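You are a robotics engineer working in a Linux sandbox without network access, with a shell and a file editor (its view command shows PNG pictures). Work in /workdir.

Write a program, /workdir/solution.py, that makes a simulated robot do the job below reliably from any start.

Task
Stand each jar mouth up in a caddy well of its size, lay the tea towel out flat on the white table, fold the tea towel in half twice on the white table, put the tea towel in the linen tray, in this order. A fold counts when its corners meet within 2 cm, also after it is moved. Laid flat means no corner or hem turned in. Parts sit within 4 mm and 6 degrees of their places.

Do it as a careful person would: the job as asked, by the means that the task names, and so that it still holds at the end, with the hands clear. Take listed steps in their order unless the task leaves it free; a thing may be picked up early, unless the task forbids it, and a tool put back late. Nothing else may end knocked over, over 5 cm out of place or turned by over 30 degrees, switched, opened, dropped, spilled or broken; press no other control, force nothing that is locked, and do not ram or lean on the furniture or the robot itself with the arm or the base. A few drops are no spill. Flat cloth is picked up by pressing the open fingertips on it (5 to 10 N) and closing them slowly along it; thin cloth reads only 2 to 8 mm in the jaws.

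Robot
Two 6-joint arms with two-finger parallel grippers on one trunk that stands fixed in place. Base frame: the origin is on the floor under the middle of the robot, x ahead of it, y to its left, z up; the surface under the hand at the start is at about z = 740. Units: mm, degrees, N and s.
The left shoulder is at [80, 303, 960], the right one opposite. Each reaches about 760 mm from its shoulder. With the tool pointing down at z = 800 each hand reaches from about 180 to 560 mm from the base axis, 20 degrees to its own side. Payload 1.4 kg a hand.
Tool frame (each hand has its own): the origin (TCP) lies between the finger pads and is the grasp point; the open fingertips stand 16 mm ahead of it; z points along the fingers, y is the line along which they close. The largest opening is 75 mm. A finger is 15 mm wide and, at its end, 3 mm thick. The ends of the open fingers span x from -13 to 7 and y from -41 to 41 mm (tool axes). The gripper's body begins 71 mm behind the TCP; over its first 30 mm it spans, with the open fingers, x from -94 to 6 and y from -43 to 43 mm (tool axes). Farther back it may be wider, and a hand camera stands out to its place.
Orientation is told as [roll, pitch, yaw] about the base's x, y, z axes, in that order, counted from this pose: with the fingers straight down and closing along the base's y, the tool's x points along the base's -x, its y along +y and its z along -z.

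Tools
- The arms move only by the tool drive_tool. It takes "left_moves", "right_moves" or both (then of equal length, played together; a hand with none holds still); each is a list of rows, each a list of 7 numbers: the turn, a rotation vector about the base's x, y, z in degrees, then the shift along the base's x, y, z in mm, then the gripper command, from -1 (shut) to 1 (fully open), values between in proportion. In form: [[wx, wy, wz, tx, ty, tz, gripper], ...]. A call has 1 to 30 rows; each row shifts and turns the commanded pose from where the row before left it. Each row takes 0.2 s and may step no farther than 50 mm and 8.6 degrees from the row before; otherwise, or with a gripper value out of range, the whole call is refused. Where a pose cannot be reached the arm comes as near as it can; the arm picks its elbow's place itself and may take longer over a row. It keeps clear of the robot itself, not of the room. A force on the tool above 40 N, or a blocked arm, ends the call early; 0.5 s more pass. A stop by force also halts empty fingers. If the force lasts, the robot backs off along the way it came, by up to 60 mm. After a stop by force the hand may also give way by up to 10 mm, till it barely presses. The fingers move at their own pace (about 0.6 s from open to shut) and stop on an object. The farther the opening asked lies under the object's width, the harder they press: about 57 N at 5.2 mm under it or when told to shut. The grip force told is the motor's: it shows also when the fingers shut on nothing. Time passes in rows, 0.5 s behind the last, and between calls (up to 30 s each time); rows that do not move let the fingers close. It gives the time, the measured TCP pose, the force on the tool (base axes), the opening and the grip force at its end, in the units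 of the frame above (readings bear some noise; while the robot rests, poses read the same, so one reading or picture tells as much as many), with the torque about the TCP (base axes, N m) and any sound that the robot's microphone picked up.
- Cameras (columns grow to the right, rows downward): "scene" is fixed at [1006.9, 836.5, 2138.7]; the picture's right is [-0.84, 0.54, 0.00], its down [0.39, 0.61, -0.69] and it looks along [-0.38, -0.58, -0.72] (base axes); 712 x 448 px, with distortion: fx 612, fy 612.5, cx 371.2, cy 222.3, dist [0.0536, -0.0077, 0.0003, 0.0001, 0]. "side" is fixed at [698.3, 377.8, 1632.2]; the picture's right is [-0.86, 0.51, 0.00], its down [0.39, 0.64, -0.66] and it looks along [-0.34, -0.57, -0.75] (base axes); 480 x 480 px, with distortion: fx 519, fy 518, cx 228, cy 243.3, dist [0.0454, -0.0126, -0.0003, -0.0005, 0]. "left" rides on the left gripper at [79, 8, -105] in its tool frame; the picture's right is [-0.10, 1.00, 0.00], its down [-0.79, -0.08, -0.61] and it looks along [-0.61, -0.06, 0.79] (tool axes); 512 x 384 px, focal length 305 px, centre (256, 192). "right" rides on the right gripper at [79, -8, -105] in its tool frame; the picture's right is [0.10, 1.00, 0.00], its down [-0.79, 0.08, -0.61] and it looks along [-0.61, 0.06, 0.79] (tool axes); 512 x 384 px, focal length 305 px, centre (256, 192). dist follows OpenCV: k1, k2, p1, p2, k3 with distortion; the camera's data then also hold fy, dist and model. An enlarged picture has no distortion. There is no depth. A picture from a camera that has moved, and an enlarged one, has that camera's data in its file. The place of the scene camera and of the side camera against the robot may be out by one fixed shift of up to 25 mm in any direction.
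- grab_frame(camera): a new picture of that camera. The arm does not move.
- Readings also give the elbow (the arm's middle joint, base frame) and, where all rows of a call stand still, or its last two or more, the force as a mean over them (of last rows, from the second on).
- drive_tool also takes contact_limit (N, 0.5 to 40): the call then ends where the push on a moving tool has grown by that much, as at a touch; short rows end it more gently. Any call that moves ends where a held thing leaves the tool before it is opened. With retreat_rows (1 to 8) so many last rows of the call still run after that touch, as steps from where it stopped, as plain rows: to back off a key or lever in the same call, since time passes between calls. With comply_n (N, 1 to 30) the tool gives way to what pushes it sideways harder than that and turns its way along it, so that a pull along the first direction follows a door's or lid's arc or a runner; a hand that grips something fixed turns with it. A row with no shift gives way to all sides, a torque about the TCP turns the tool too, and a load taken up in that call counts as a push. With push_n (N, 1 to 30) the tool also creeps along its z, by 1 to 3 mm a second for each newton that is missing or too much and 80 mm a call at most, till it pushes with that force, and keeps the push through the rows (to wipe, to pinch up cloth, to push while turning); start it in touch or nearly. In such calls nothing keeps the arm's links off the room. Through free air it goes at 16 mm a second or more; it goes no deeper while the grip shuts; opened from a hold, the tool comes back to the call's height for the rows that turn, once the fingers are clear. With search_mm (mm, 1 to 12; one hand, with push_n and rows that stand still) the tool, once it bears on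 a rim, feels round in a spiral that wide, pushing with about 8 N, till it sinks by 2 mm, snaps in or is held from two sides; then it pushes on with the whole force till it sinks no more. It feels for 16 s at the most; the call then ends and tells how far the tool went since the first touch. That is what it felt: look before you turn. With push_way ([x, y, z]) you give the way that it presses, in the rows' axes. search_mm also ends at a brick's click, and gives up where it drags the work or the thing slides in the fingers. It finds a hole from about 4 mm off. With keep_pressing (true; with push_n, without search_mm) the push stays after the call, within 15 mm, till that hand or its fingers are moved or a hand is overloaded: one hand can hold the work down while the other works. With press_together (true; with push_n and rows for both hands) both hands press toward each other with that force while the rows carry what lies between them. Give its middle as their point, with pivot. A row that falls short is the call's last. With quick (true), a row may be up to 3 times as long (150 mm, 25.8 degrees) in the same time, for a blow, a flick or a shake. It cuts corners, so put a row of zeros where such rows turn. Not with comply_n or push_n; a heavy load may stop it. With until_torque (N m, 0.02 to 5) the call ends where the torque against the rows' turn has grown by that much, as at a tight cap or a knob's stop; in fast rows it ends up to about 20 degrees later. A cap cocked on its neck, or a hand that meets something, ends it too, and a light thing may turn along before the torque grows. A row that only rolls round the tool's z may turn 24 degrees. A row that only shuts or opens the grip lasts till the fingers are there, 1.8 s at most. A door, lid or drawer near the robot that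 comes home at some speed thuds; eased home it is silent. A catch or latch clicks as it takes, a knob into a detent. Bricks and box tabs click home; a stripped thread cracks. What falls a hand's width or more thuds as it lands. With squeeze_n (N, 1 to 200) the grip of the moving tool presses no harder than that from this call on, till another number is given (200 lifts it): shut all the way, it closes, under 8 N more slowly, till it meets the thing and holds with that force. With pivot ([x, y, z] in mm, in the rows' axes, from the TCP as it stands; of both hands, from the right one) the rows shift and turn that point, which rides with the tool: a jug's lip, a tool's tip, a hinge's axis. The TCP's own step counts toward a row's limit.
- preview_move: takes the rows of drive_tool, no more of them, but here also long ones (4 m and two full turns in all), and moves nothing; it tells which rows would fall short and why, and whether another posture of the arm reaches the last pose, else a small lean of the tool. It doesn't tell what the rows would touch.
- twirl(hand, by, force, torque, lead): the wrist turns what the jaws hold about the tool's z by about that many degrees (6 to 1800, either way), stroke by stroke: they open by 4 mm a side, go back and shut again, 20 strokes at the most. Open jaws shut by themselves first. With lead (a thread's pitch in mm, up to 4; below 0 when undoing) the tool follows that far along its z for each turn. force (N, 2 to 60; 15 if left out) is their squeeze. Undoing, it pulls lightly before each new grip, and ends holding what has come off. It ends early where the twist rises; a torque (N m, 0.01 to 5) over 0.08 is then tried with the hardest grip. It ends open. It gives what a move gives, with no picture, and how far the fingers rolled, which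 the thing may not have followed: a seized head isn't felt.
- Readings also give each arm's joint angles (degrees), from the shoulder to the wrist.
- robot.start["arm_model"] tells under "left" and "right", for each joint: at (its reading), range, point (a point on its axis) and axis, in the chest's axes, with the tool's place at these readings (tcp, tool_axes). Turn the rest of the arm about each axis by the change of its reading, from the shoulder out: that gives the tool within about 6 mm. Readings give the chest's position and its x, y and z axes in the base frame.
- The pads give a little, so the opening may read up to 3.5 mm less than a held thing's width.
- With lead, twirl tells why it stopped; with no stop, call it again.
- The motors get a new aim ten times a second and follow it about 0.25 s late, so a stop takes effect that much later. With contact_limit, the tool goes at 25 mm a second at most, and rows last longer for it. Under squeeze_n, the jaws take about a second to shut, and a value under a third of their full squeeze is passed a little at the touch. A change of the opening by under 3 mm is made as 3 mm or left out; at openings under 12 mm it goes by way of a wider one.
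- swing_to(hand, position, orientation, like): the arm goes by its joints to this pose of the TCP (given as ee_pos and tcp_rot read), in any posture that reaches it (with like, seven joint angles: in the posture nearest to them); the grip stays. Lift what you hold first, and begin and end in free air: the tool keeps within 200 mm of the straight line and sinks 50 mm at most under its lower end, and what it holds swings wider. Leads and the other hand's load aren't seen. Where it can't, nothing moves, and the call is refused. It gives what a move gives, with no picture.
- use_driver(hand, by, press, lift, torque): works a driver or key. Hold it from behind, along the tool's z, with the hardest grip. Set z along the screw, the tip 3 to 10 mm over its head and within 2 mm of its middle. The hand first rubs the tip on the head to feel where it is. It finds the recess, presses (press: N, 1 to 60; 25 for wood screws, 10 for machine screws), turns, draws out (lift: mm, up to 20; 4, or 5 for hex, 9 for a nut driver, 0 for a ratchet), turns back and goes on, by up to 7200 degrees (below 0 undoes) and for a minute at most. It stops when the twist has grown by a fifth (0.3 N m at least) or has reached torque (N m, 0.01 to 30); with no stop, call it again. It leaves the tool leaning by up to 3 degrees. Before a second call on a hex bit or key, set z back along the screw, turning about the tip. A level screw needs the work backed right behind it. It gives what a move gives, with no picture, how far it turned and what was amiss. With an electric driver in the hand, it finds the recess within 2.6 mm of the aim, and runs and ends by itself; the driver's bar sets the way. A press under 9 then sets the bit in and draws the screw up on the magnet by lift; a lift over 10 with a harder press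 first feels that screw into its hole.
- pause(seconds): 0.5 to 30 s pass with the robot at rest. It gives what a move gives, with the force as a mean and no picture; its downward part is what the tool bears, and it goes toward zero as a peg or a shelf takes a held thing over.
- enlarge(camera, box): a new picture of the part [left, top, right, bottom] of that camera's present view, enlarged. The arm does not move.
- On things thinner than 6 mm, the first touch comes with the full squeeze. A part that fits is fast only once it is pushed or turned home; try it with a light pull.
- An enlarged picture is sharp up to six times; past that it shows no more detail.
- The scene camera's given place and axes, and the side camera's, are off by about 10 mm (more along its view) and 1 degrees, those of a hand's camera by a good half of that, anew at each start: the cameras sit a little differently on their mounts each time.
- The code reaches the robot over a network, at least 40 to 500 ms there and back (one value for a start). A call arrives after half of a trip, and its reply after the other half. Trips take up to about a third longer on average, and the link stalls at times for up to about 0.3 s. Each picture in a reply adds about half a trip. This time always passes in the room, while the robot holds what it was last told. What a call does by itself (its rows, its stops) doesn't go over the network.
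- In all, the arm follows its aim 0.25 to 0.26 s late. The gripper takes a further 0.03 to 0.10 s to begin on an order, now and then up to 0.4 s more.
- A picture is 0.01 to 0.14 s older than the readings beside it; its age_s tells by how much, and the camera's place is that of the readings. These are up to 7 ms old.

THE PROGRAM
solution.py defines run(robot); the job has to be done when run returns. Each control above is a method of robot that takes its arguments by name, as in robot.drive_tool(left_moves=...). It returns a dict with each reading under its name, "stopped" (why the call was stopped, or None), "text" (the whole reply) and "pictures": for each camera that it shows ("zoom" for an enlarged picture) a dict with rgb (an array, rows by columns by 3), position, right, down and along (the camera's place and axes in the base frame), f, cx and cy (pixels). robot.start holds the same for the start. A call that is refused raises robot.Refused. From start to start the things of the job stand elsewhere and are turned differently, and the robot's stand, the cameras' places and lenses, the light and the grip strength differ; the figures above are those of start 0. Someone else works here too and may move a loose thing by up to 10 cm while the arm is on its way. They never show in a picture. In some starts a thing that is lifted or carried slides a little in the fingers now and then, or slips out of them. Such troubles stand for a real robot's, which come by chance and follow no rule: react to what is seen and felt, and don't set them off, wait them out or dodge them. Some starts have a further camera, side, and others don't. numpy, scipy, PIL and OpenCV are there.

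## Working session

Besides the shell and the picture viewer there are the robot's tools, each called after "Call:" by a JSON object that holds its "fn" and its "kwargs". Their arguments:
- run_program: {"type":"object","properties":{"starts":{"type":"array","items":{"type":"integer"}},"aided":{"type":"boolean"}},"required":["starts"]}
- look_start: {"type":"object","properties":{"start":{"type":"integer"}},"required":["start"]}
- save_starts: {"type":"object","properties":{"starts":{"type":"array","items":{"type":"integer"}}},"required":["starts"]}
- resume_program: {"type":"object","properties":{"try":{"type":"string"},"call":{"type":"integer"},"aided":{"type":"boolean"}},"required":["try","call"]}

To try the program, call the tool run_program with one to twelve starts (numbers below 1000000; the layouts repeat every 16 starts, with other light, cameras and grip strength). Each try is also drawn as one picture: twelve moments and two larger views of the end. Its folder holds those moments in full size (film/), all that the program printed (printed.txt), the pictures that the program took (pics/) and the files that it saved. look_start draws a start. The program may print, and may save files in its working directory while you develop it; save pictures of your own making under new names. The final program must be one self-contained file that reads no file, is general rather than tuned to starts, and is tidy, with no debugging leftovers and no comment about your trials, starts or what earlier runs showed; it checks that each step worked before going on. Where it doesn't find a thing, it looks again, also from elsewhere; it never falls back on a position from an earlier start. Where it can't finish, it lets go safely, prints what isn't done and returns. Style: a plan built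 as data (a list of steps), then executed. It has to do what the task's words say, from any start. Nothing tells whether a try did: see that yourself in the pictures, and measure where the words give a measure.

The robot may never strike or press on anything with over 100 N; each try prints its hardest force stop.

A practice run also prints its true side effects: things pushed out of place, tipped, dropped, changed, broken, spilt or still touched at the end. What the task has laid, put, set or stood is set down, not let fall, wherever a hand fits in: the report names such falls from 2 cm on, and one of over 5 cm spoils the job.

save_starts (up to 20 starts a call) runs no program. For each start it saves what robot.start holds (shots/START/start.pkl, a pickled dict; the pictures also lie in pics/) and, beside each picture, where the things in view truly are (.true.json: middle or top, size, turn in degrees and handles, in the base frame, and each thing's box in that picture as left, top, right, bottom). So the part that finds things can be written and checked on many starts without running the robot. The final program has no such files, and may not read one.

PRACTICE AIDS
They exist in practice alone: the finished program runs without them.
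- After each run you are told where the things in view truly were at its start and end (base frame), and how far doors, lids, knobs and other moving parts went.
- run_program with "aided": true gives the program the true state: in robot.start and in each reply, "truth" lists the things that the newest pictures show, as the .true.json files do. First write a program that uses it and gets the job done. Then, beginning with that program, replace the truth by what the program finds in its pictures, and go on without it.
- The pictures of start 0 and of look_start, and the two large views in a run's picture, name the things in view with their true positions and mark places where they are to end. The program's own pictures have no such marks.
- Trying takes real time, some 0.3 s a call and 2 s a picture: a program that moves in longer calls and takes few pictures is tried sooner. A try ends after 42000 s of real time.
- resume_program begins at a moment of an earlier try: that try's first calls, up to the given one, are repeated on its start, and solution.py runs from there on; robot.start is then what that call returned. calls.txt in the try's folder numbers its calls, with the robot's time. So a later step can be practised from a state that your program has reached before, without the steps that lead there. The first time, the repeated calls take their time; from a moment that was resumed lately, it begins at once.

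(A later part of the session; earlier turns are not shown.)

View /workdir/view/a.png

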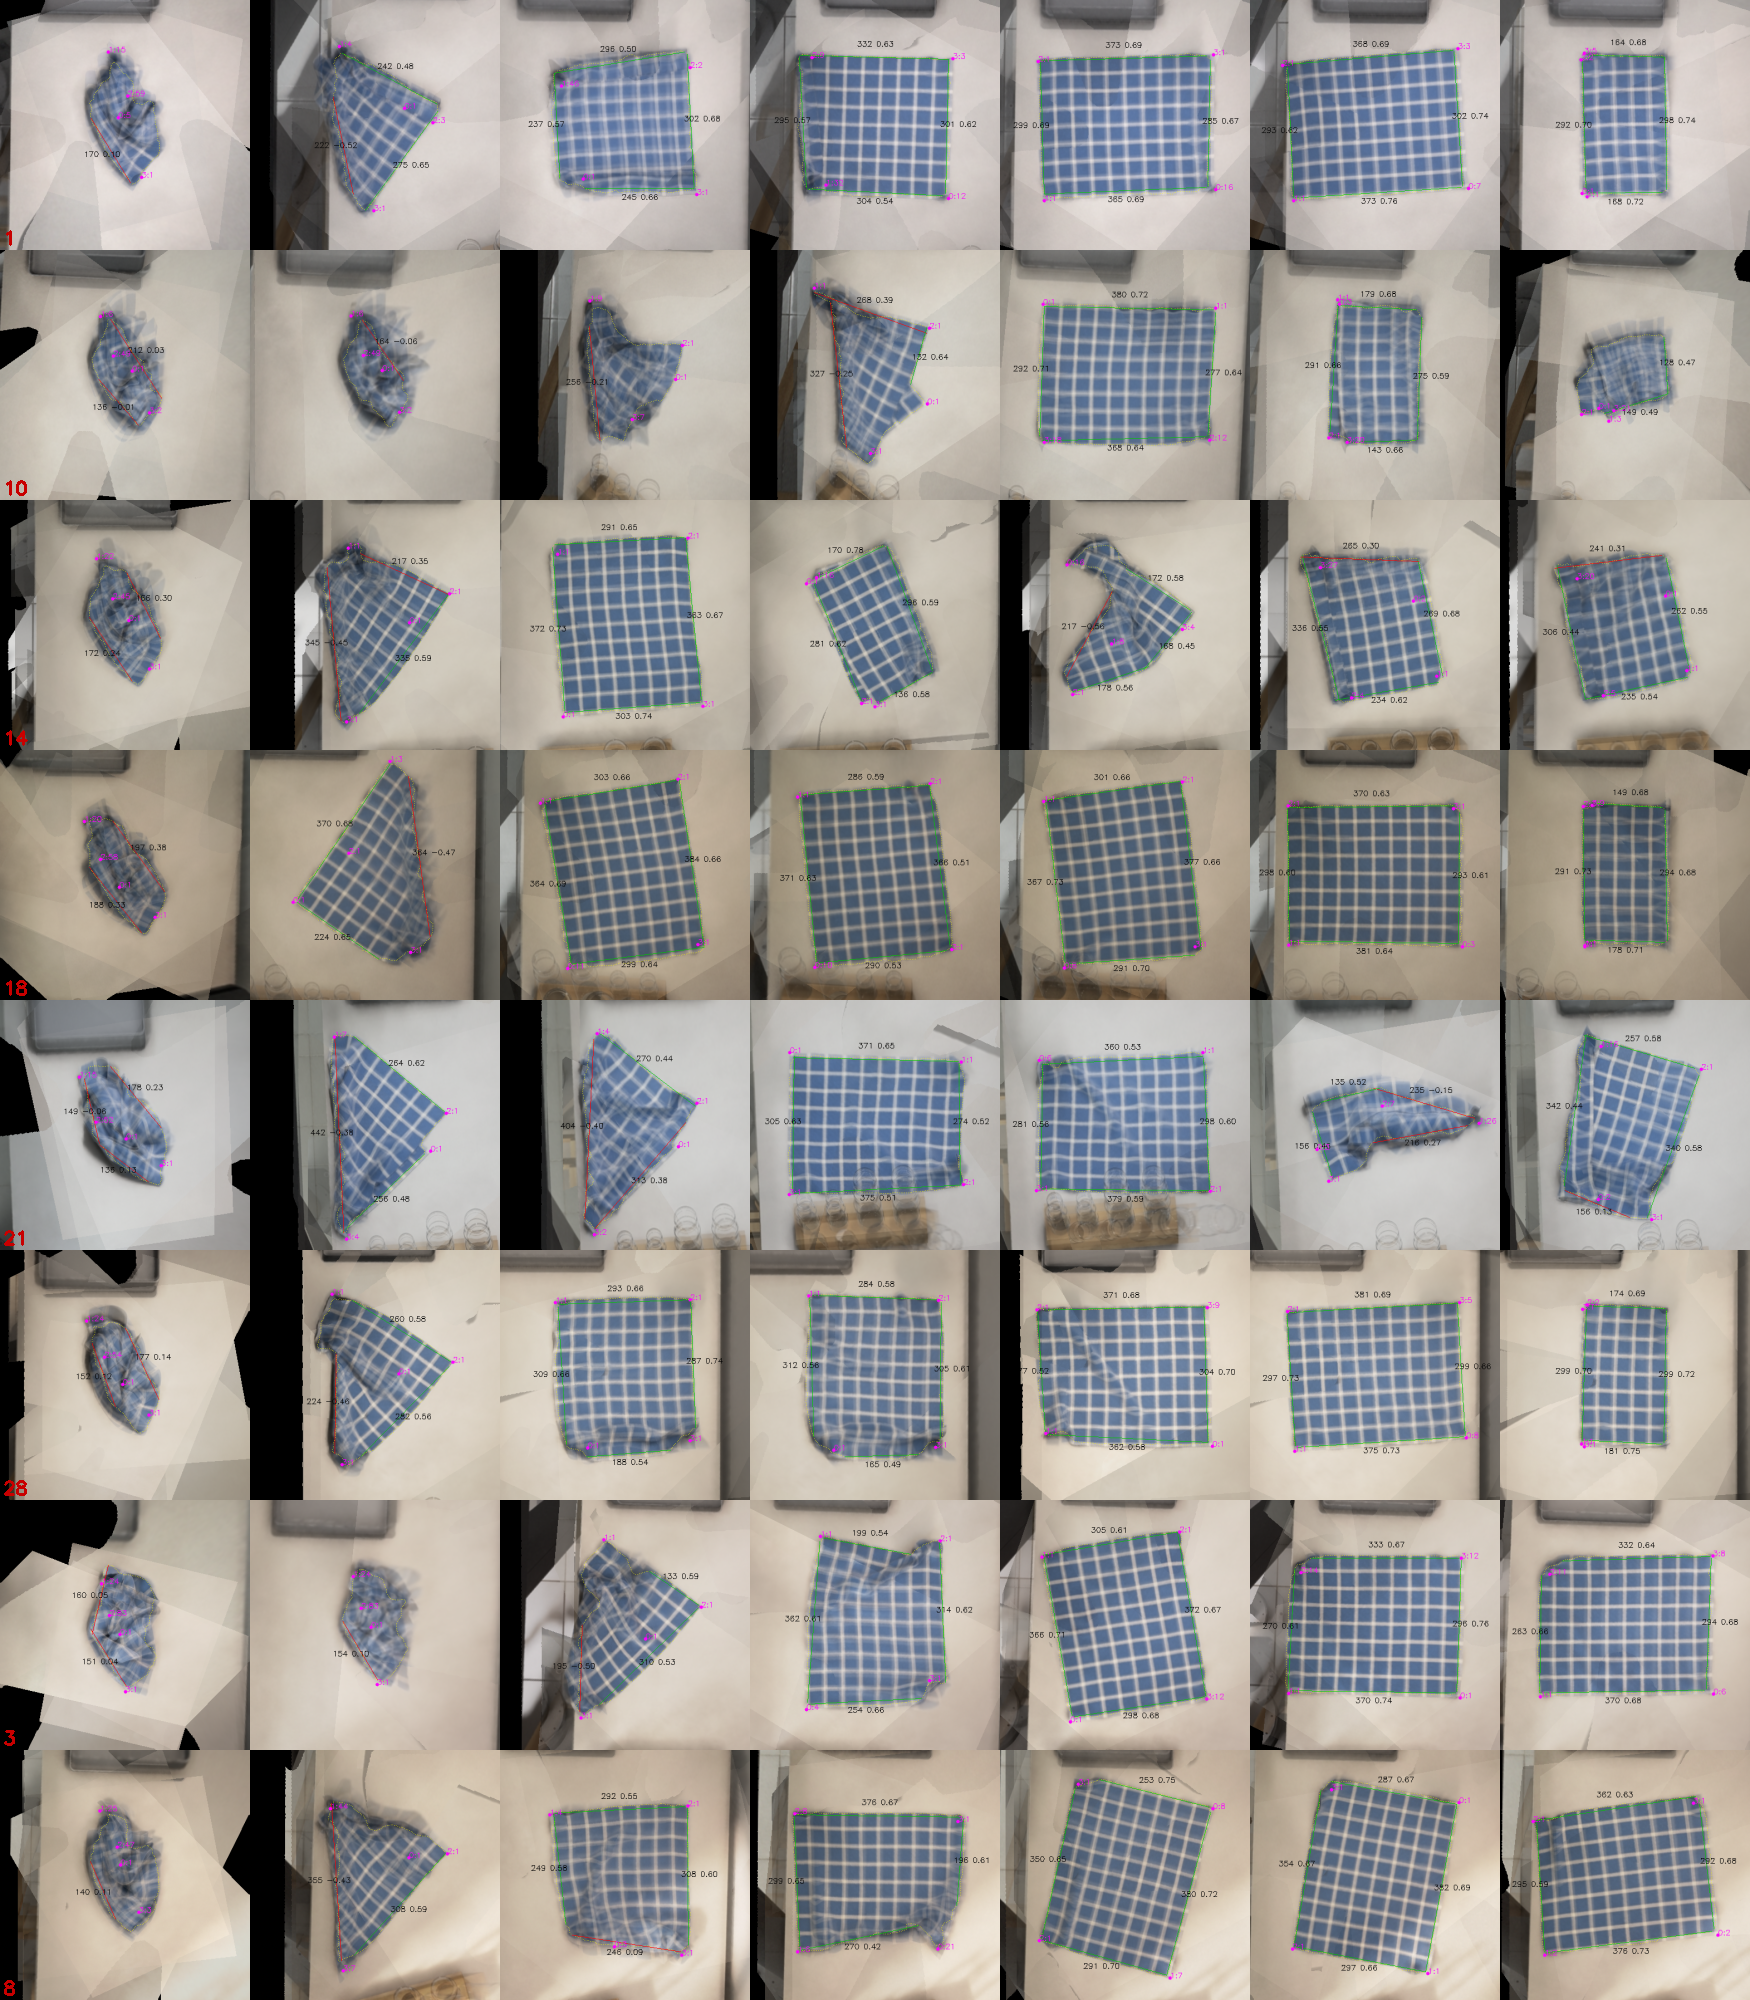

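```bash
cd /workdir; ls runs | cut -d_ -f1 | uniq -c | awk '{printf "%s:%s ",$2,$1}' | cut -c1-400; stat -c '%y' runs/026_start1/out.txt runs/026_start1/log.pk runs/026_start8/pics | cut -c1-19; tail -1 runs/026_start8/out.txt | cut -c1-100; tail -1 runs/026_start1/out.txt | cut -c1-100
```

```text
002:1 003:4 004:3 005:3 006:12 007:6 008:6 009:12 010:10 011:1 012:1 013:1 014:1 015:1 016:1 017:1 018:1 019:10 020:1 021:1 022:1 023:1 024:1 025:1 026:10 027:1 028:1 029:1 030:1 031:1 032:1 033:1 034:1 035:1 036:1 037:1 038:1 039:1 040:1 041:1 042:1 043:1 044:1 045:1 046:1 047:1 048:1 049:1 050:1 051:1 052:1 053:1 054:1 055:1 056:1 057:1 058:1 059:1 060:1 061:1 062:1 063:1 064:1 065:1 066:1 067:1
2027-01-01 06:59:12
[461 984s r4609 c119] END maxrss 366
[449 978s r4684 c123] END maxrss 376stat: cannot statx 'runs/026_start1/log.pk': No such file or directory
stat: cannot statx 'runs/026_start8/pics': No such file or directory
```

```bash
cd /workdir
grep -a has_moved runs/026_*/out.txt | cut -c10-90; echo; grep -an "force\|stopped" runs/026_start10/out.txt | cut -c1-330 | head; echo; grep -a -B6 -A3 -m1 "by force\|force on" runs/026_start10/out.txt | dev/c.sh | cut -c1-220; echo; dev/c.sh < runs/026_start27/out.txt | cut -c1-200 | tail -32
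```

```text
start1/out.txt:[252 502s r1950 c52] has_moved False (47, 0)
start1/out.txt:[330 691s r3266 c77] has_moved False (111, 0)
start1/out.txt:[429 938s r4515 c117] has_moved False (39, 0)
start10/out.txt:[180 339s r1071 c31] has_moved True (0, 389)
start10/out.txt:[195 376s r1188 c42] has_moved True (0, 426)
start10/out.txt:[288 597s r2937 c71] has_moved False (24, 0)
start10/out.txt:[288 597s r2937 c71] has_moved False (27, 0)
start10/out.txt:[313 652s r3297 c78] has_moved False (37, 0)
start10/out.txt:[422 930s r4645 c139] has_moved False (41, 142)
start13/out.txt:[439 1021s r5442 c187] has_moved False (21, 208)
start13/out.txt:[460 1081s r5758 c198] has_moved False (21, 0)
start14/out.txt:[182 350s r1064 c33] has_moved False (82, 0)
start14/out.txt:[387 874s r4287 c117] has_moved False (25, 0)
start14/out.txt:[415 946s r4700 c124] has_moved False (32, 0)
start14/out.txt:[441 1008s r5141 c131] has_moved False (23, 0)
start14/out.txt:[468 1069s r5569 c138] has_moved False (119, 0)
start14/out.txt:[468 1069s r5569 c138] has_moved False (76, 0)
start18/out.txt:[234 470s r1783 c92] has_moved False (47, 0)
start18/out.txt:[255 549s r2096 c140] has_moved False (41, 0)
start18/out.txt:[309 673s r2878 c157] has_moved False (148, 0)
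start21/out.txt:[188 403s r1165 c33] has_moved False (50, 0)
start21/out.txt:[278 644s r2648 c56] has_moved False (43, 0)
start21/out.txt:[299 701s r2956 c66] has_moved False (67, 0)
start21/out.txt:[383 953s r4232 c107] has_moved False (48, 0)
start21/out.txt:[383 953s r4232 c107] has_moved False (66, 0)
start21/out.txt:[444 1115s r5189 c125] has_moved False (58, 0)
start28/out.txt:[232 443s r1412 c58] has_moved False (23, 0)
start28/out.txt:[260 502s r1776 c66] has_moved False (29, 0)
start28/out.txt:[286 568s r2217 c74] has_moved False (26, 20)
start28/out.txt:[308 626s r2528 c82] has_moved False (27, 16)
start28/out.txt:[361 759s r3223 c102] has_moved False (22, 0)
start28/out.txt:[361 759s r3223 c102] has_moved False (93, 0)
start28/out.txt:[420 897s r3845 c118] has_moved False (27, 0)
start28/out.txt:[472 1027s r4577 c138] has_moved False (50, 0)
start3/out.txt:[249 423s r1358 c39] has_moved True (243, 0)
start3/out.txt:[347 675s r2826 c101] has_moved False (21, 0)
start3/out.txt:[382 755s r3336 c111] has_moved False (85, 0)
start3/out.txt:[408 816s r3622 c123] has_moved False (59, 0)
start3/out.txt:[436 883s r3871 c134] has_moved False (62, 0)
start3/out.txt:[464 945s r4213 c145] has_moved False (27, 0)
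start8/out.txt:[265 503s r1892 c51] has_moved False (36, 0)
start8/out.txt:[291 570s r2380 c60] has_moved False (36, 1)
start8/out.txt:[319 636s r2848 c69] has_moved False (32, 0)
start8/out.txt:[344 694s r3141 c80] has_moved False (73, 0)
start8/out.txt:[372 764s r3535 c91] has_moved False (30, 0)
start8/out.txt:[372 764s r3535 c91] has_moved False (34, 0)
start8/out.txt:[440 933s r4217 c117] has_moved False (57, 0)



[125 220s] next_transfer small [388.66 360.13 740. ] 1 left [20 10.37 12.73] np.float6415.4
[138 239s] measure_caddy [-2.8 -1.1 3.1] 0.69
[146 254s] enter np.True_ [ -0 -2 -13] [ -1 -0 -16] 1 [422.0 720.0] -100.0
[147 256s] seat True [ -1 -1 -19] [ -1 -0 -23] 1 [422.0 720.0] -100.0
[151 262s] run [ -2 -0 -24] 0 [422.0 720.0] -100.0
[151 262s] next_transfer large [339.91 557.13 740. ] 2 left [30 42.57 14.42] np.float6415.5
[163 278s] resync 
[164 279s] resync 
[164 279s] send TROUBLE something slipped from the fingers
[164 279s] follow TROUBLE something slipped from the fingers
[164 279s] run TROUBLE something slipped from the fingers
[185 313s] fit_fallen_jar [424 670 776] [ 79 -37 0] np.float640.17 [[550 379 768] 90]
[195 332s] fit_fallen_jar [420 668 777] [ 75 -41 0] np.float640.16 [[550 379 768] 90]
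[213 372s] fit_fallen_jar [320 690 778] [-87 19 0] np.float640.2 [[550 379 768] 90]
[223 392s] fit_fallen_jar [326 711 790] [-87 17 0] np.float640.19 [[550 379 768] 90]
[241 429s] fit_fallen_jar [461 660 775] [-90 9 0] np.float640.19 [[550 379 768] 90]
[251 446s] fit_fallen_jar [422 667 774] [ 86 -27 0] np.float640.17 [[550 379 768] 90]
[251 446s] look_for_jars [small [381 725 750] 1 [0 0 0] small [320 737 750] 0 [0 0 0] large [527 695 750] 3 [0 0 0]]
[251 446s] next_transfer TROUBLE a jar is not in sight
[275 497s] look_for_jars [small [381 725 750] 1 [0 0 0] small [320 737 750] 0 [0 0 0] large [527 695 750] 3 [0 0 0]]
[275 497s] next_transfer TROUBLE a jar is not in sight
[299 541s] look_for_jars [small [381 725 750] 1 [0 0 0] small [320 737 750] 0 [0 0 0] large [527 695 750] 3 [0 0 0]]
[299 541s] next_transfer TROUBLE a jar is not in sight
[323 584s] look_for_jars [small [381 725 750] 1 [0 0 0] small [320 737 750] 0 [0 0 0] large [527 695 750] 3 [0 0 0]]
[323 584s] next_transfer TROUBLE a jar is not in sight
[347 628s] look_for_jars [small [381 725 750] 1 [0 0 0] small [320 737 750] 0 [0 0 0] large [527 695 750] 3 [0 0 0]]
[347 628s] next_transfer TROUBLE a jar is not in sight
[371 673s] look_for_jars [small [381 725 750] 1 [0 0 0] small [320 737 750] 0 [0 0 0] large [527 695 750] 3 [0 0 0]]
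[371 673s] next_transfer TROUBLE a jar is not in sight
[371 673s] STEP FAILED not all jars are in their wells: a jar is not in sight
Not done: stand the jars in the caddy; lay the tea towel out flat; fold the tea towel in half; fold the tea towel in half again; put the tea towel in the linen tray not all jars are in their wells: a 
[373 683s] END maxrss 192
```

```bash
cd /workdir; cat src/62_jar_move.py
```

```text
# --------------------------------------------------------------------------------- moving the jars

CARRY_Z = CADDY_TOP + 14
ENTRY_TILT = 13 * DEG


def straight(arm, start, goal):
    """A joint path along which the tool goes straight from one posture to another."""
    (here, axes), (there, goal_axes) = arm.forward(start), arm.forward(goal)
    shares = np.linspace(0, 1, 14)[:, None]
    return arm.inverse(here + shares * (there - here), from_rotvec(shares * to_rotvec(goal_axes @ axes.T)) @ axes)


class JarMove:
    """Takes one jar from the table to its well."""

    def __init__(self, station, transfer):
        self.station, self.rig, self.room = station, station.rig, station.room
        self.plan, self.arm, self.jar, self.kind = transfer, transfer.arm, transfer.jar, transfer.jar.kind
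        self.camera, self.well = station.cameras[self.arm.name], transfer.goal.well
        self.foot_in_tool = self.axes_in_tool = None

    @property
    def foot(self):
        position, tool = self.arm.pose
        return position + tool @ self.foot_in_tool

    @property
    def is_held(self):
        return abs(self.arm.width - 2 * self.kind.radius + 1.5) < 4

    @property
    def mouth(self):
        return at_height(well_foot(self.room.caddy, self.well), CADDY_TOP)

    def holding(self, foot, yaw, tilt=np.zeros(3)):
        """Joint angles that bring the held jar's foot to a place, its top leaning along `tilt`."""
        tool = attitude(yaw, self.plan.lean)
        tool = tilted(tilt) @ tilted(-tilt_of(tool @ self.axes_in_tool[:, 2])) @ tool
        return self.arm.inverse(foot - tool @ self.foot_in_tool, tool)

    def gaps(self, joints, *ignore):
        """Distance from the arm to the room, and from the held jar to all but the caddy."""
        position, tool = self.arm.forward(joints)
        beads = self.foot_in_tool + np.outer([0.1, 0.5, 0.8], self.kind.height * self.axes_in_tool[:, 2])
        beads = position[..., None, :] + beads @ np.swapaxes(tool, -1, -2)
        return np.minimum(self.station.clearance(self.arm, joints, self.arm.width, (self.jar, *ignore)),
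                          self.room.free_space(beads, (self.jar, self.room.caddy)).min(axis=-1) - self.kind.radius)

    def move(self, goal, speed=0.3, within=None, rest=1):
        self.rig.follow({self.arm: straight(self.arm, self.arm.joints, goal)}, speed, rest=rest)
        if within:
            self.rig.settle({self.arm: goal}, within, FINGERTIP if self.foot_in_tool is None else self.foot_in_tool)

    def sight_jar(self, foot, axes, spreads):
        lowest = CADDY_TOP * (self.room.caddy.outside(foot) < 0)
        foot, axes, clarity = measure_jar(self.station.look(self.camera), self.kind, foot, axes, spreads, lowest)
        if clarity < 0.27:
            raise Trouble(f"a {self.kind.name} jar is not where it should be")
        return foot, axes

    def sight_in_hand(self, foot, axes, shift, turn):
        if not self.is_held:
            raise Trouble(f"the fingers do not hold the {self.kind.name} jar")
        foot, axes = self.sight_jar(foot, axes, [shift, 1, shift, 0.3 * DEG, turn, 0])
        position, tool = self.arm.pose
        return (foot - position) @ tool, tool.T @ axes

    def pick(self):
        arm, foot, axes = self.arm, self.jar.foot, tilted(self.jar.tilt) @ turn_about(2, self.plan.pick_yaw)
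        sway = 0 if self.jar.is_upright else 2 * DEG

        def grip(rise):
            return jar_grip(arm, self.kind, foot + rise * UP, axes, self.plan.lean)

        self.station.park(self.rig.other(arm))
        arm.opening = jar_opening(self.kind, 10)
        self.station.travel(arm, grip(JAR_HOVER), rest=2)
        foot, axes = self.sight_jar(foot, axes, [*(5 - 2.5 * abs(axes[2])), sway, sway, 0])
        self.move(grip(48), within=3)
        self.move(grip(0), within=2.5)
        foot, axes = self.sight_jar(foot, axes, [*(3 - abs(axes[2])), sway, 0, 0])
        self.rig.settle({arm: grip(0)}, 2)
        self.rig.set_jaws({arm: 2 * self.kind.radius - 14})
        foot += axes[:, 1] * ((arm.pose[0] - foot) @ axes[:, 1]) / 2
        self.foot_in_tool, self.axes_in_tool = self.sight_in_hand(foot, axes, 1.5, 0.3 * DEG)

    def check_grip(self):
        """Notes it if the jar has slid in the fingers; tells whether it has."""
        foot, axes = self.sight_in_hand(self.foot, self.arm.pose[1] @ self.axes_in_tool, 3, 4 * DEG)
        slid = norm(foot - self.foot_in_tool) > 2.5
        if slid:
            self.foot_in_tool, self.axes_in_tool = foot, axes
        return slid

    def carry(self, goal, yaw):
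        """Takes the jar to above a place, round the other jars and over them only if it must."""
        arm, random = self.arm, self.station.random
        tilt = tilt_of(arm.pose[1] @ self.axes_in_tool[:, 2])
        present_yaw = arm.joints[0] + wrap(bearing(tilted(-tilt) @ arm.pose[1][:, 1]) - np.pi / 2 - arm.joints[0])
        direct = np.linspace([*self.foot[:2], present_yaw, *tilt], [*goal[:2], yaw, 0, 0, 0], 4)
        scales = [1, 1, 0.004, 0.002 * norm(tilt), 0.002 * norm(tilt), 0]
        ways = [direct + np.pad(random.normal(0, spread, (2, 6)) * scales, ((1, 1), (0, 0)))
                for spread in np.linspace(0, 130, 200)]
        for rise, way in itertools.product((0, 45, 85), ways):
            way = resample(way, np.arange(4), np.linspace(0, 3, 46))
            feet = at_height(way, CARRY_Z + rise + self.kind.radius * np.sin(norm(way[:, 3:])))
            path = self.holding(feet, way[:, 2], way[:, 3:])
            gaps = np.minimum(self.gaps(path), self.room.from_towel(feet) - self.kind.radius + rise)
            needed = np.minimum(gaps[0] + 0.1 * norm(feet - feet[0]), gaps[-1] + 0.1 * norm(feet - feet[-1]))
            if (arm.slack(path) > -2 * DEG).all() and (gaps > np.minimum(needed - 2, 14)).all():
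                self.move(path[0], within=4)
                self.rig.follow({arm: path}, speed=0.45, rest=2)
                return
        raise Trouble(f"there is no clear way for the {self.kind.name} jar")

    def lookout(self):
        """The place near its well at which the held jar lets the camera see most of the caddy."""
        feet = at_height(self.mouth, CARRY_Z) + square_steps(100, 20)
        joints = self.holding(feet, np.full(len(feet), self.plan.place_yaw))
        eyes, axes = self.arm.camera(joints)
        points, normals, _ = self.room.caddy.edges
        shown = self.camera.clear_of_fingers(points, (eyes, axes)) & ~behind_jar(eyes, points, self.kind, feet)
        for jar in self.room.jars:
            shown &= ~behind_jar(eyes, points, jar.kind, jar.foot) | (jar is self.jar)
        evidence = np.linalg.eigvalsh(np.einsum("fp,pi,pj->fij", shown, normals[:, :2], normals[:, :2]))[:, 0]
        usable = (self.gaps(joints) > 15) & (self.arm.slack(joints) > 0)
        return feet[(np.minimum(evidence, 16) * usable - 0.05 * norm(feet - self.mouth)).argmax()]

    def find_well(self):
        """Where the mouth of the well lies for this arm; follows the caddy if it has moved."""
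        room = self.room
        for _ in range(3):
            self.carry(self.lookout(), self.plan.place_yaw)
            self.check_grip()
            view, mouth = self.station.look(self.camera), self.mouth
            jars = [Jar(self.kind, self.foot) if jar is self.jar else jar for jar in room.jars]
            change, clarity = measure_caddy(view, room.caddy, jars, mouth, [7, 7, 2, 0.25 * DEG, 0.25 * DEG, 2 * DEG])
            if clarity > 0.42:
                middle = mouth + change[:3] + turn_about(2, change[5]) @ (room.caddy.middle - mouth)
                room.move_caddy([*middle[:2], room.caddy.place[2] + change[5]])
                return mouth + change[:3]
            locate_caddy(self.station, [self.rig.other(self.arm)], [view])
            self.station.park(self.rig.other(self.arm))
        raise Trouble("the well is not in sight")

    def twist_to(self, start, goal, tilts, turns):
        """Slides the jar while twisting it to and fro, which undoes the friction at the well's rim."""
        shares = np.linspace(0, 1, 8 * turns + 1)[1:]
        yaws = self.plan.place_yaw + 5 * DEG * np.sin(2 * np.pi * turns * shares)
        feet, tilts = (first + np.outer(shares, last - first) for first, last in ((start, goal), tilts))
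        self.rig.follow({self.arm: self.holding(feet, yaws, tilts)}, speed=0.45)

    def enter(self, mouth):
        """Dips the low edge of the tilted jar into the well, slides it to the wall and rights it."""
        ways, yaw = heading(self.plan.place_yaw + np.arange(8) * np.pi / 4), self.plan.place_yaw
        joints = np.array([self.holding(mouth + step * ways - 6 * UP, np.full(8, yaw), ENTRY_TILT * ways)
                           for step in (-7, 3)])
        merit = np.minimum(self.gaps(joints, self.room.caddy), 12 + 4 * self.arm.slack(joints) / DEG).min(axis=0).clip(max=12)
        way = ways[(merit + 3 * abs(ways @ heading(yaw + np.pi / 2)) + self.station.random.random(8)).argmax()]
        tilt, upright = ENTRY_TILT * way, np.zeros(3)
        self.move(self.holding(mouth - 5.5 * way + 13 * UP, yaw, tilt), 0.5, within=2.5)
        dipped, at_wall, sunk = (mouth + step * way - depth * UP for step, depth in ((-3, 6), (7, 9), (3, 15)))
        self.move(self.holding(dipped, yaw, tilt), speed=0.15)
        self.twist_to(dipped, at_wall, (tilt, tilt), 1)
        if self.foot[2] > mouth[2] - 6:
            self.twist_to(at_wall, at_wall + 6 * way - 2 * UP, (tilt, tilt), 1)
        self.twist_to(at_wall, sunk, (tilt, upright), 2)
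        if -9.5 < self.foot[2] - mouth[2] < -3.5:
            self.twist_to(sunk + 5 * np.cross(way, UP), sunk - 9 * way - 5 * np.cross(way, UP), (upright, upright), 2)
        self.check_grip()
        return self.foot[2] < mouth[2] - 9.5

    def seat(self, mouth):
        """Lowers the jar to the floor of the well that it has entered; tells whether it got there."""
        floor = mouth[2] - CADDY_TOP + WELL_FLOOR
        for depth in (3, 8):
            self.twist_to(self.foot, at_height((self.foot + mouth) / 2, floor - depth), np.zeros((2, 3)), 1)
            if self.foot[2] < floor + 4:
                return True
        return False

    def release(self):
        """Lets go of the jar, lifts the hand and returns where the jar is seen to stand upright."""
        arm, foot = self.arm, self.foot
        self.rig.follow({arm: [arm.joints]})
        self.foot_in_tool, self.jar.tilt = None, np.zeros(3)
        self.rig.set_jaws({arm: jar_opening(self.kind, 9)})
        position, tool = arm.pose
        self.move(arm.inverse(position + JAR_HOVER * UP, tool), rest=2)
        return self.sight_jar(foot, np.eye(3), [3, 3, 3, 0, 0, 0])[0]

    def set_down(self, foot, yaw):
        self.carry(foot, yaw)
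        self.move(self.holding(at_height(foot, TABLE_Z + 6), yaw), within=3)
        self.move(self.holding(at_height(foot, TABLE_Z - 5), yaw), speed=0.15, rest=2)
        self.jar.foot = at_height(self.foot, TABLE_Z)
        self.release()

    def refuge(self):
        """The nearest free spot of the table on which the held jar can be stood."""
        spots = table_points(self.room.table, 30)
        joints = self.holding(spots, np.full(len(spots), self.plan.place_yaw))
        margin = np.min([self.gaps(joints), 20 + 5 * self.arm.slack(joints) / DEG,
                         self.room.open_table(spots) - 30, self.room.from_towel(spots) - 30], axis=0)
        return spots[(np.minimum(margin, 25) - 0.02 * norm(spots - self.foot)).argmax()]

    def insert(self):
        for _ in range(5):
            mouth = self.find_well()
            self.carry(mouth, self.plan.place_yaw)
            if self.enter(mouth) and self.seat(mouth):
                self.jar.foot = well_foot(self.room.caddy, self.well)
                if abs(self.release()[2] - mouth[2] + CADDY_TOP - WELL_FLOOR) > 10:
                    raise Trouble(f"the {self.kind.name} jar does not stand on its well's floor")
                self.jar.well = self.well
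                return
            self.twist_to(self.foot, at_height(self.foot, CARRY_Z), np.zeros((2, 3)), 1)
        raise Trouble(f"the {self.kind.name} jar does not go into its well")

    def run(self):
        self.pick()
        try:
            if self.well is None:
                self.set_down(self.plan.goal.foot, self.plan.place_yaw)
            else:
                self.insert()
        except Trouble:
            if self.foot_in_tool is not None and self.is_held:
                self.set_down(self.refuge(), self.plan.place_yaw)
            elif self.foot_in_tool is not None:
                self.jar.foot = at_height(self.foot, TABLE_Z)
            raise


def stand_jars(station):
    """Puts the jars into their wells one by one, and looks for them anew after any trouble."""
    room, troubles = station.room, []
    for _ in range(16):
        if not room.free_wells:
            return
        try:
            JarMove(station, JarPlanner(station).next_transfer()).run()
        except Trouble as trouble:
            troubles.append(trouble)
            if len(troubles) == 7:
                break
            station.let_go()
            look_for_jars(station)
    raise Trouble(f"not all jars are in their wells: {troubles[-1] if troubles else 'they are out of reach'}")
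```

```bash
cd /workdir; ls runs/026_start10 runs/026_start27 | grep -v "^t[0-9]" | head -40; grep -a -i "stop\|TROUBLE" runs/026_start10/out.txt | grep -v slipped | cut -c1-250 | head; grep -i "stop" runs/026_start10/calls.txt | cut -c1-200 | head -5; cat src/42_jars_see.py; sed -n '/^def look_for_jars/,/^def survey/p' src/55_survey.py
```

```text
runs/026_start10:
calls.txt
film.png
hauls.png
out.txt
printed.txt
solution.py
step0.pk
step1.pk
step2.pk
step3.pk
step4.pk

runs/026_start27:
calls.txt
film.png
out.txt
printed.txt
solution.py
step0.pk
[180 339s r1071 c31] run TROUBLE the tea towel has been moved
# ------------------------------------------------------------------------------------ seeing jars

@dataclass(frozen=True)
class JarKind:
    name: str
    radius: float
    height: float

    @property
    def shoulder(self):
        return self.height - 22

    @property
    def profile(self):
        """Height and radius of the outer edges of the foot, the shoulder and the lip."""
        return (0.7, self.radius - 0.7), (self.shoulder, self.radius), (self.height - 0.5, self.radius - 3.5)

    @property
    def rings(self):
        """Height and radius of the dark rings that the glass shows at its lip and its shoulder."""
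        return (self.height - 1.5, self.radius - 4.7), (self.shoulder + 1, self.radius - 1)


JAR_KINDS = (JarKind("small", 21.0, 66.0), JarKind("large", 28.0, 94.0))


@dataclass(eq=False)
class Jar:
    kind: JarKind
    foot: np.ndarray
    well: int = None
    tilt: tuple = (0.0, 0.0, 0.0)

    @property
    def is_upright(self):
        return norm(self.tilt) < 10 * DEG

    @property
    def middle(self):
        return self.foot + tilted(self.tilt)[:, 2] * self.kind.height / 2

    @property
    def hull(self):
        ring = (self.kind.radius + 3) * heading(np.arange(0, 2 * np.pi, np.pi / 8))
        return self.foot + np.vstack([ring, ring + self.kind.height * UP]) @ tilted(self.tilt).T

    def distance(self, points):
        own = (points - self.middle) @ tilted(self.tilt)
        return outside_prism(norm(own[..., :2]) - self.kind.radius, abs(own[..., 2]) - self.kind.height / 2)


def dark_lines(view, point, tolerance, known=()):
    """How much each pixel lies within `tolerance` mm of a thin dark line, known jars aside."""
    scale, hidden = view.scale(point), np.uint8(view.unhidden() == 0)
    for jar in known:
        if view.shows(jar.middle):
            cv2.fillConvexPoly(hidden, cv2.convexHull(view.project(jar.hull).astype(np.int32)), 1)
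    shade = np.log(blur(view.rgb, max(0.5, 0.3 * scale)).mean(axis=2) + 20)
    depth = cv2.morphologyEx(shade, cv2.MORPH_BLACKHAT, disc(max(2, 2.2 * scale)))
    depth = np.maximum(depth - 1.5 * np.median(depth), 0)
    lines = blur(depth / (depth + 0.12) * (1 - hidden), max(0.5, tolerance * scale))
    return np.where(hidden, np.float32(np.nan), lines)


def jar_lines(kind, feet, axes, eye, beyond):
    """Points on five dark lines that jars show to an eye, or so far beyond them."""
    (lip, lip_radius), (shoulder, shoulder_radius), arc = *kind.rings, heading(np.linspace(-1.45, 1.45, 12))
    lines = [at_height(way * (lip_radius + beyond) * arc, lip + beyond) for way in (1, -1)]
    lines += [at_height((shoulder_radius + beyond) * arc, shoulder - beyond)]
    lines += [(kind.radius - 0.8 + beyond) * heading(way * 86 * DEG) + np.linspace(4, shoulder, 12)[:, None] * UP
              for way in (1, -1)]
    facing = axes @ turn_about(2, bearing(np.einsum("...i,...ij->...j", eye - feet, axes)))
    return feet[..., None, :] + np.vstack(lines) @ np.swapaxes(facing, -1, -2)


def jar_scores(maps, kind, feet, axes=np.eye(3), tolerance=1.0):
    """How well all lines of jars in these poses stand out in all of some views."""
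    total = shown = np.zeros(len(feet))
    for view, lines in maps:
        on, off = (sample(lines, view.project(jar_lines(kind, feet, axes, view.position, beyond))).reshape(len(feet), 5, -1)
                   for beyond in (0, 4 + 1.5 * tolerance))
        share, contrast = np.isfinite(on - off).mean(axis=2), np.nan_to_num(on - off).mean(axis=2)
        total = total + np.sqrt(share * np.maximum(contrast, 0)).mean(axis=1)
        shown = shown + share.mean(axis=1)
    return total / (0.6 * shown + 0.4 * len(maps) + 0.1)


def square_steps(reach, step):
    steps = np.arange(-round(reach / step), round(reach / step) + 1) * step
    return at_height(np.stack(np.meshgrid(steps, steps), axis=-1).reshape(-1, 2), 0.0)


def fit_jar(views, kind, foot, known):
    """The upright jar near `foot` that matches the views best, and how far it stands out."""
    maps = [(view, dark_lines(view, foot, 1.0, known)) for view in views if view.shows(foot + 50 * UP)]
    for reach, step in ((5, 1.5), (1.5, 0.25)):
        feet = foot + square_steps(reach, step)
        scores = jar_scores(maps, kind, feet)
        foot = feet[scores.argmax()]
    return Jar(kind, foot), scores.max()


def fit_fallen_jar(views, room, kind, near, scatter):
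    """The jar near a point, lying or leaning, that matches the views best, and how far it stands out."""
    random, count, half = np.random.default_rng(0), 8000, kind.height / 2
    middles = at_height(near + random.normal(0, scatter, (4 * count, 3)), TABLE_Z + kind.radius)
    ways = heading(random.uniform(0, 2 * np.pi, len(middles)))
    ways[::2] = unit(ways[::2] + np.outer(np.tan(np.arcsin(random.random(2 * count))), UP))
    middles[::2, 2] += random.uniform(0, 55, 2 * count)
    for tolerance in (6, 4.5, 3.5, 2.7, 2, 1.5, 1.2, 1):
        maps = [(view, dark_lines(view, near, tolerance, room.jars)) for view in views if view.shows(near)]
        feet, axes = middles - half * ways, tilted(tilt_of(ways))
        scores = np.concatenate([jar_scores(maps, kind, feet[part], axes[part], tolerance)
                                 for part in np.arange(len(feet)).reshape(-1, 2000)])
        scores *= (room.free_space(middles) > 5) & (room.from_towel(middles) > 20)
        order = np.argsort(-scores)
        _, distinct = np.unique(np.hstack([middles, half * ways])[order] // (3 * tolerance), axis=0, return_index=True)
        parents = np.resize(order[np.sort(distinct)[:int(40 * tolerance)]], count)
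        spread = tolerance * np.linspace(0, 1.5, count)[:, None]
        middles = middles[parents] + spread * random.normal(size=(count, 3))
        ways = unit(ways[parents] + 1.5 * spread * random.normal(size=(count, 3)) / half)
        ways[3::4] *= -1
        ways[:, 2] = abs(ways[:, 2])
        middles[:, 2] = np.maximum(middles[:, 2], TABLE_Z + half * ways[:, 2] + kind.radius * norm(ways[:, :2]))
    return Jar(kind, feet[order[0]], tilt=tilt_of(axes[order[0], :, 2])), scores.max()


def jar_candidates(views, room, kind, count=5):
    """The places on or by the table where the views show most of a jar's lip and shoulder."""
    grid, score = Grid(room.table.middle, 600, 2), 0.0
    maps = [(view, dark_lines(view, view.on_plane(view.size / [2, 3], TABLE_Z), 1.5)) for view in views]
    for (height, radius), share in zip(kind.rings, (1.0, 0.5)):
        total = weight = 0.0
        for view, lines in maps:
            mapped = grid.map(view, lines, TABLE_Z + height, np.nan)
            total, weight = total + np.nan_to_num(mapped), weight + np.isfinite(mapped)
        distance = norm(square_steps(radius + 12, grid.cell)) - radius
        ring, band = (np.exp(-0.5 * (distance / width) ** 2) for width in (1.5, 6.0))
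        kernel = (ring / ring.sum() - band / band.sum()).reshape(round(len(ring) ** 0.5), -1)
        score = score + share * cv2.filter2D(np.float32(total / (weight + 0.5)), -1, kernel)
    peaks = (score == cv2.dilate(score, disc(8))) & (score > 0)
    feet = at_height(grid.points[peaks][np.argsort(-score[peaks])], TABLE_Z)
    return feet[(room.table.outside(feet) < 100) & (room.caddy.outside(feet) > 10) & (room.from_towel(feet) > 12)][:count]


def look_for_jars(station):
    """Looks for the loose jars around where they were, then all over the table."""
    room, views = station.room, []
    earlier = [jar for jar in room.jars if jar.well is None]
    near = np.array([jar.foot + step for jar in earlier for step in square_steps(100, 100)])
    for points, least_score in ((near, 0.37), (table_points(room.table), 0.34), (table_points(room.table), 0.28)):
        views += station.overlook(station.arms * 2, points if len(points) else table_points(room.table))
        locate_jars(station, views, least_score)
        for jar in earlier:
            if jar.kind in missing_kinds(room) and all(norm(jar.foot - other.foot) > 15 for other in room.jars):
                look_for_fallen_jar(station, jar.kind, jar.foot)
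        if not missing_kinds(room):
            return


def survey(station):
```

```bash
cd /workdir; sed -n '/^def look_for_fallen_jar/,/^def look_for_jars/p' src/55_survey.py; head -5 runs/026_start10/calls.txt | cut -c1-200; cat runs/026_start10/printed.txt | tail -5 | cut -c1-300; grep -a -n "resync\|send " runs/026_start10/out.txt | dev/c.sh | cut -c1-150 | head -20; python3 -c "
import cv2; im=cv2.imread('runs/026_start27/film.png'); print(im.shape); h=im.shape[0]; cv2.imwrite('view/a.png',cv2.resize(im[int(h*.58):],None,fx=.8,fy=.8,interpolation=cv2.INTER_AREA))"; cat dev/harness.py | head -50
```

```text
def look_for_fallen_jar(station, kind, near):
    """Looks round a point for a jar in any pose, and then closely at what may be that jar."""
    room = station.room
    for scatter in (55, 10):
        points = at_height(near, TABLE_Z + 30) + square_steps(2 * scatter + 30, scatter + 15)
        views = station.overlook(station.arms * 2, points, enlarged=True) + station.watch(surroundings(points, 30))
        jar, score = fit_fallen_jar(views, room, kind, near, scatter)
        near = jar.middle
    if score > 0.27:
        wells = [well for well in room.free_wells if kind_for(well) is kind]
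        jar.well = next((well for well in wells if jar.is_upright and norm(jar.foot - well_foot(room.caddy, well)) < 8), None)
        room.jars.append(jar)


def look_for_jars(station):
1 2.1 s drive_tool
2 2.2 s grab_frame
3 6.0 s drive_tool
4 11.7 s drive_tool
5 11.8 s grab_frame
40:[200 392s] send [l 3.9 59.1 r 8.7 8.5]
50:[228 452s] send [l 0.0 46.0 r 8.7 13.1]
52:[233 466s] send [l 2.4 25.3]
66:[264 538s] send [r 1.8 40.8 l 2.4 24.3]
81:[293 613s] send [r 2.1 52.2 l 2.7 13.3]
93:[318 665s] send [l 3.3 49.9]
103:[342 717s] send [r 4.2 58.6]
112:[368 780s] send [r 3.9 23.2]
127:[397 862s] resync 
128:[398 863s] resync 
129:[398 863s] send [r 29.7 0.1]
131:[404 879s] send [r 2.1 17.8]
140:[425 940s] send [l 1.8 59.1 r 2.1 58.7]
(1000, 1280, 3)
import sys,os,time,pickle,traceback,resource
np.set_printoptions(precision=2,suppress=True,linewidth=200)
class Spy:
    def __init__(s,robot):
        s.robot=robot; s.start=robot.start; s.Refused=robot.Refused; s.t0=time.time(); s.n=0; s.time=0; s.truth=robot.start.get('truth'); s.known={t['name']:t for t in s.truth or []}
        s.f=open('log.pk','wb'); s.note('start',{},robot.start)
    def note(s,name,k,r):
        r=dict(r); r['pictures']={c:dict(p,rgb=cv2.imencode('.png',p['rgb'],[cv2.IMWRITE_PNG_COMPRESSION,1])[1]) for c,p in r.get('pictures',{}).items()}
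        pickle.dump((name,k,r),s.f); s.f.flush()
    def __getattr__(s,name):
        def call(**k):
            r=getattr(s.robot,name)(**k); s.n+=1; s.time=r.get('time',s.time); s.truth=r.get('truth') or s.truth; s.last=r; s.known.update({t['name']:t for t in s.truth or []})
            s.note(name,k,r); return r
        return call
    def thing(s,n): return [t for t in s.truth or [] if n in t['name']]
def say(*a):
    print('[%d %.0fs r%.0f c%.0f]'%(SPY.n,SPY.time,time.time()-SPY.t0,time.process_time()),*a,flush=True)
def startno(): return int(os.getcwd().split('start')[-1].split('_')[0])
def trace(name,show=lambda r,*a,**k:r,owner=None):
    f=getattr(owner,name) if owner else globals()[name]
    def g(*a,**k):
        try: r=f(*a,**k)
        except Trouble as e: say(name,'TROUBLE',e); raise
        t=show(r,*a,**k)
        if t is not ...: say(name,t)
        return r
    if owner: setattr(owner,name,g)
    else: globals()[name]=g
real_run=globals().get('run')
def run(robot):
    global SPY
    SPY=Spy(robot); sys.stdout=open('out.txt','w')
    try: experiment(SPY)
    except Exception: print(traceback.format_exc())
    say('END maxrss',resource.getrusage(resource.RUSAGE_SELF).ru_maxrss//1024)
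def dump(obj,name):
    import types
    m=types.ModuleType('sol'); sys.modules['sol']=m
    for k,v in list(globals().items()):
        if isinstance(v,type) and v.__module__ in('<run_path>','__main__','sol'): v.__module__='sol'; setattr(m,k,v)
    pickle.dump(obj,open(name,'wb'))
def save(st,name):
    r=st.rig.robot; st.rig.robot=None; t=st.__dict__.pop('last_towel',None); dump((st,SPY.known),name+'.pk'); st.rig.robot=r; st.last_towel=t; say('SAVED',name,'after call',SPY.n)
```

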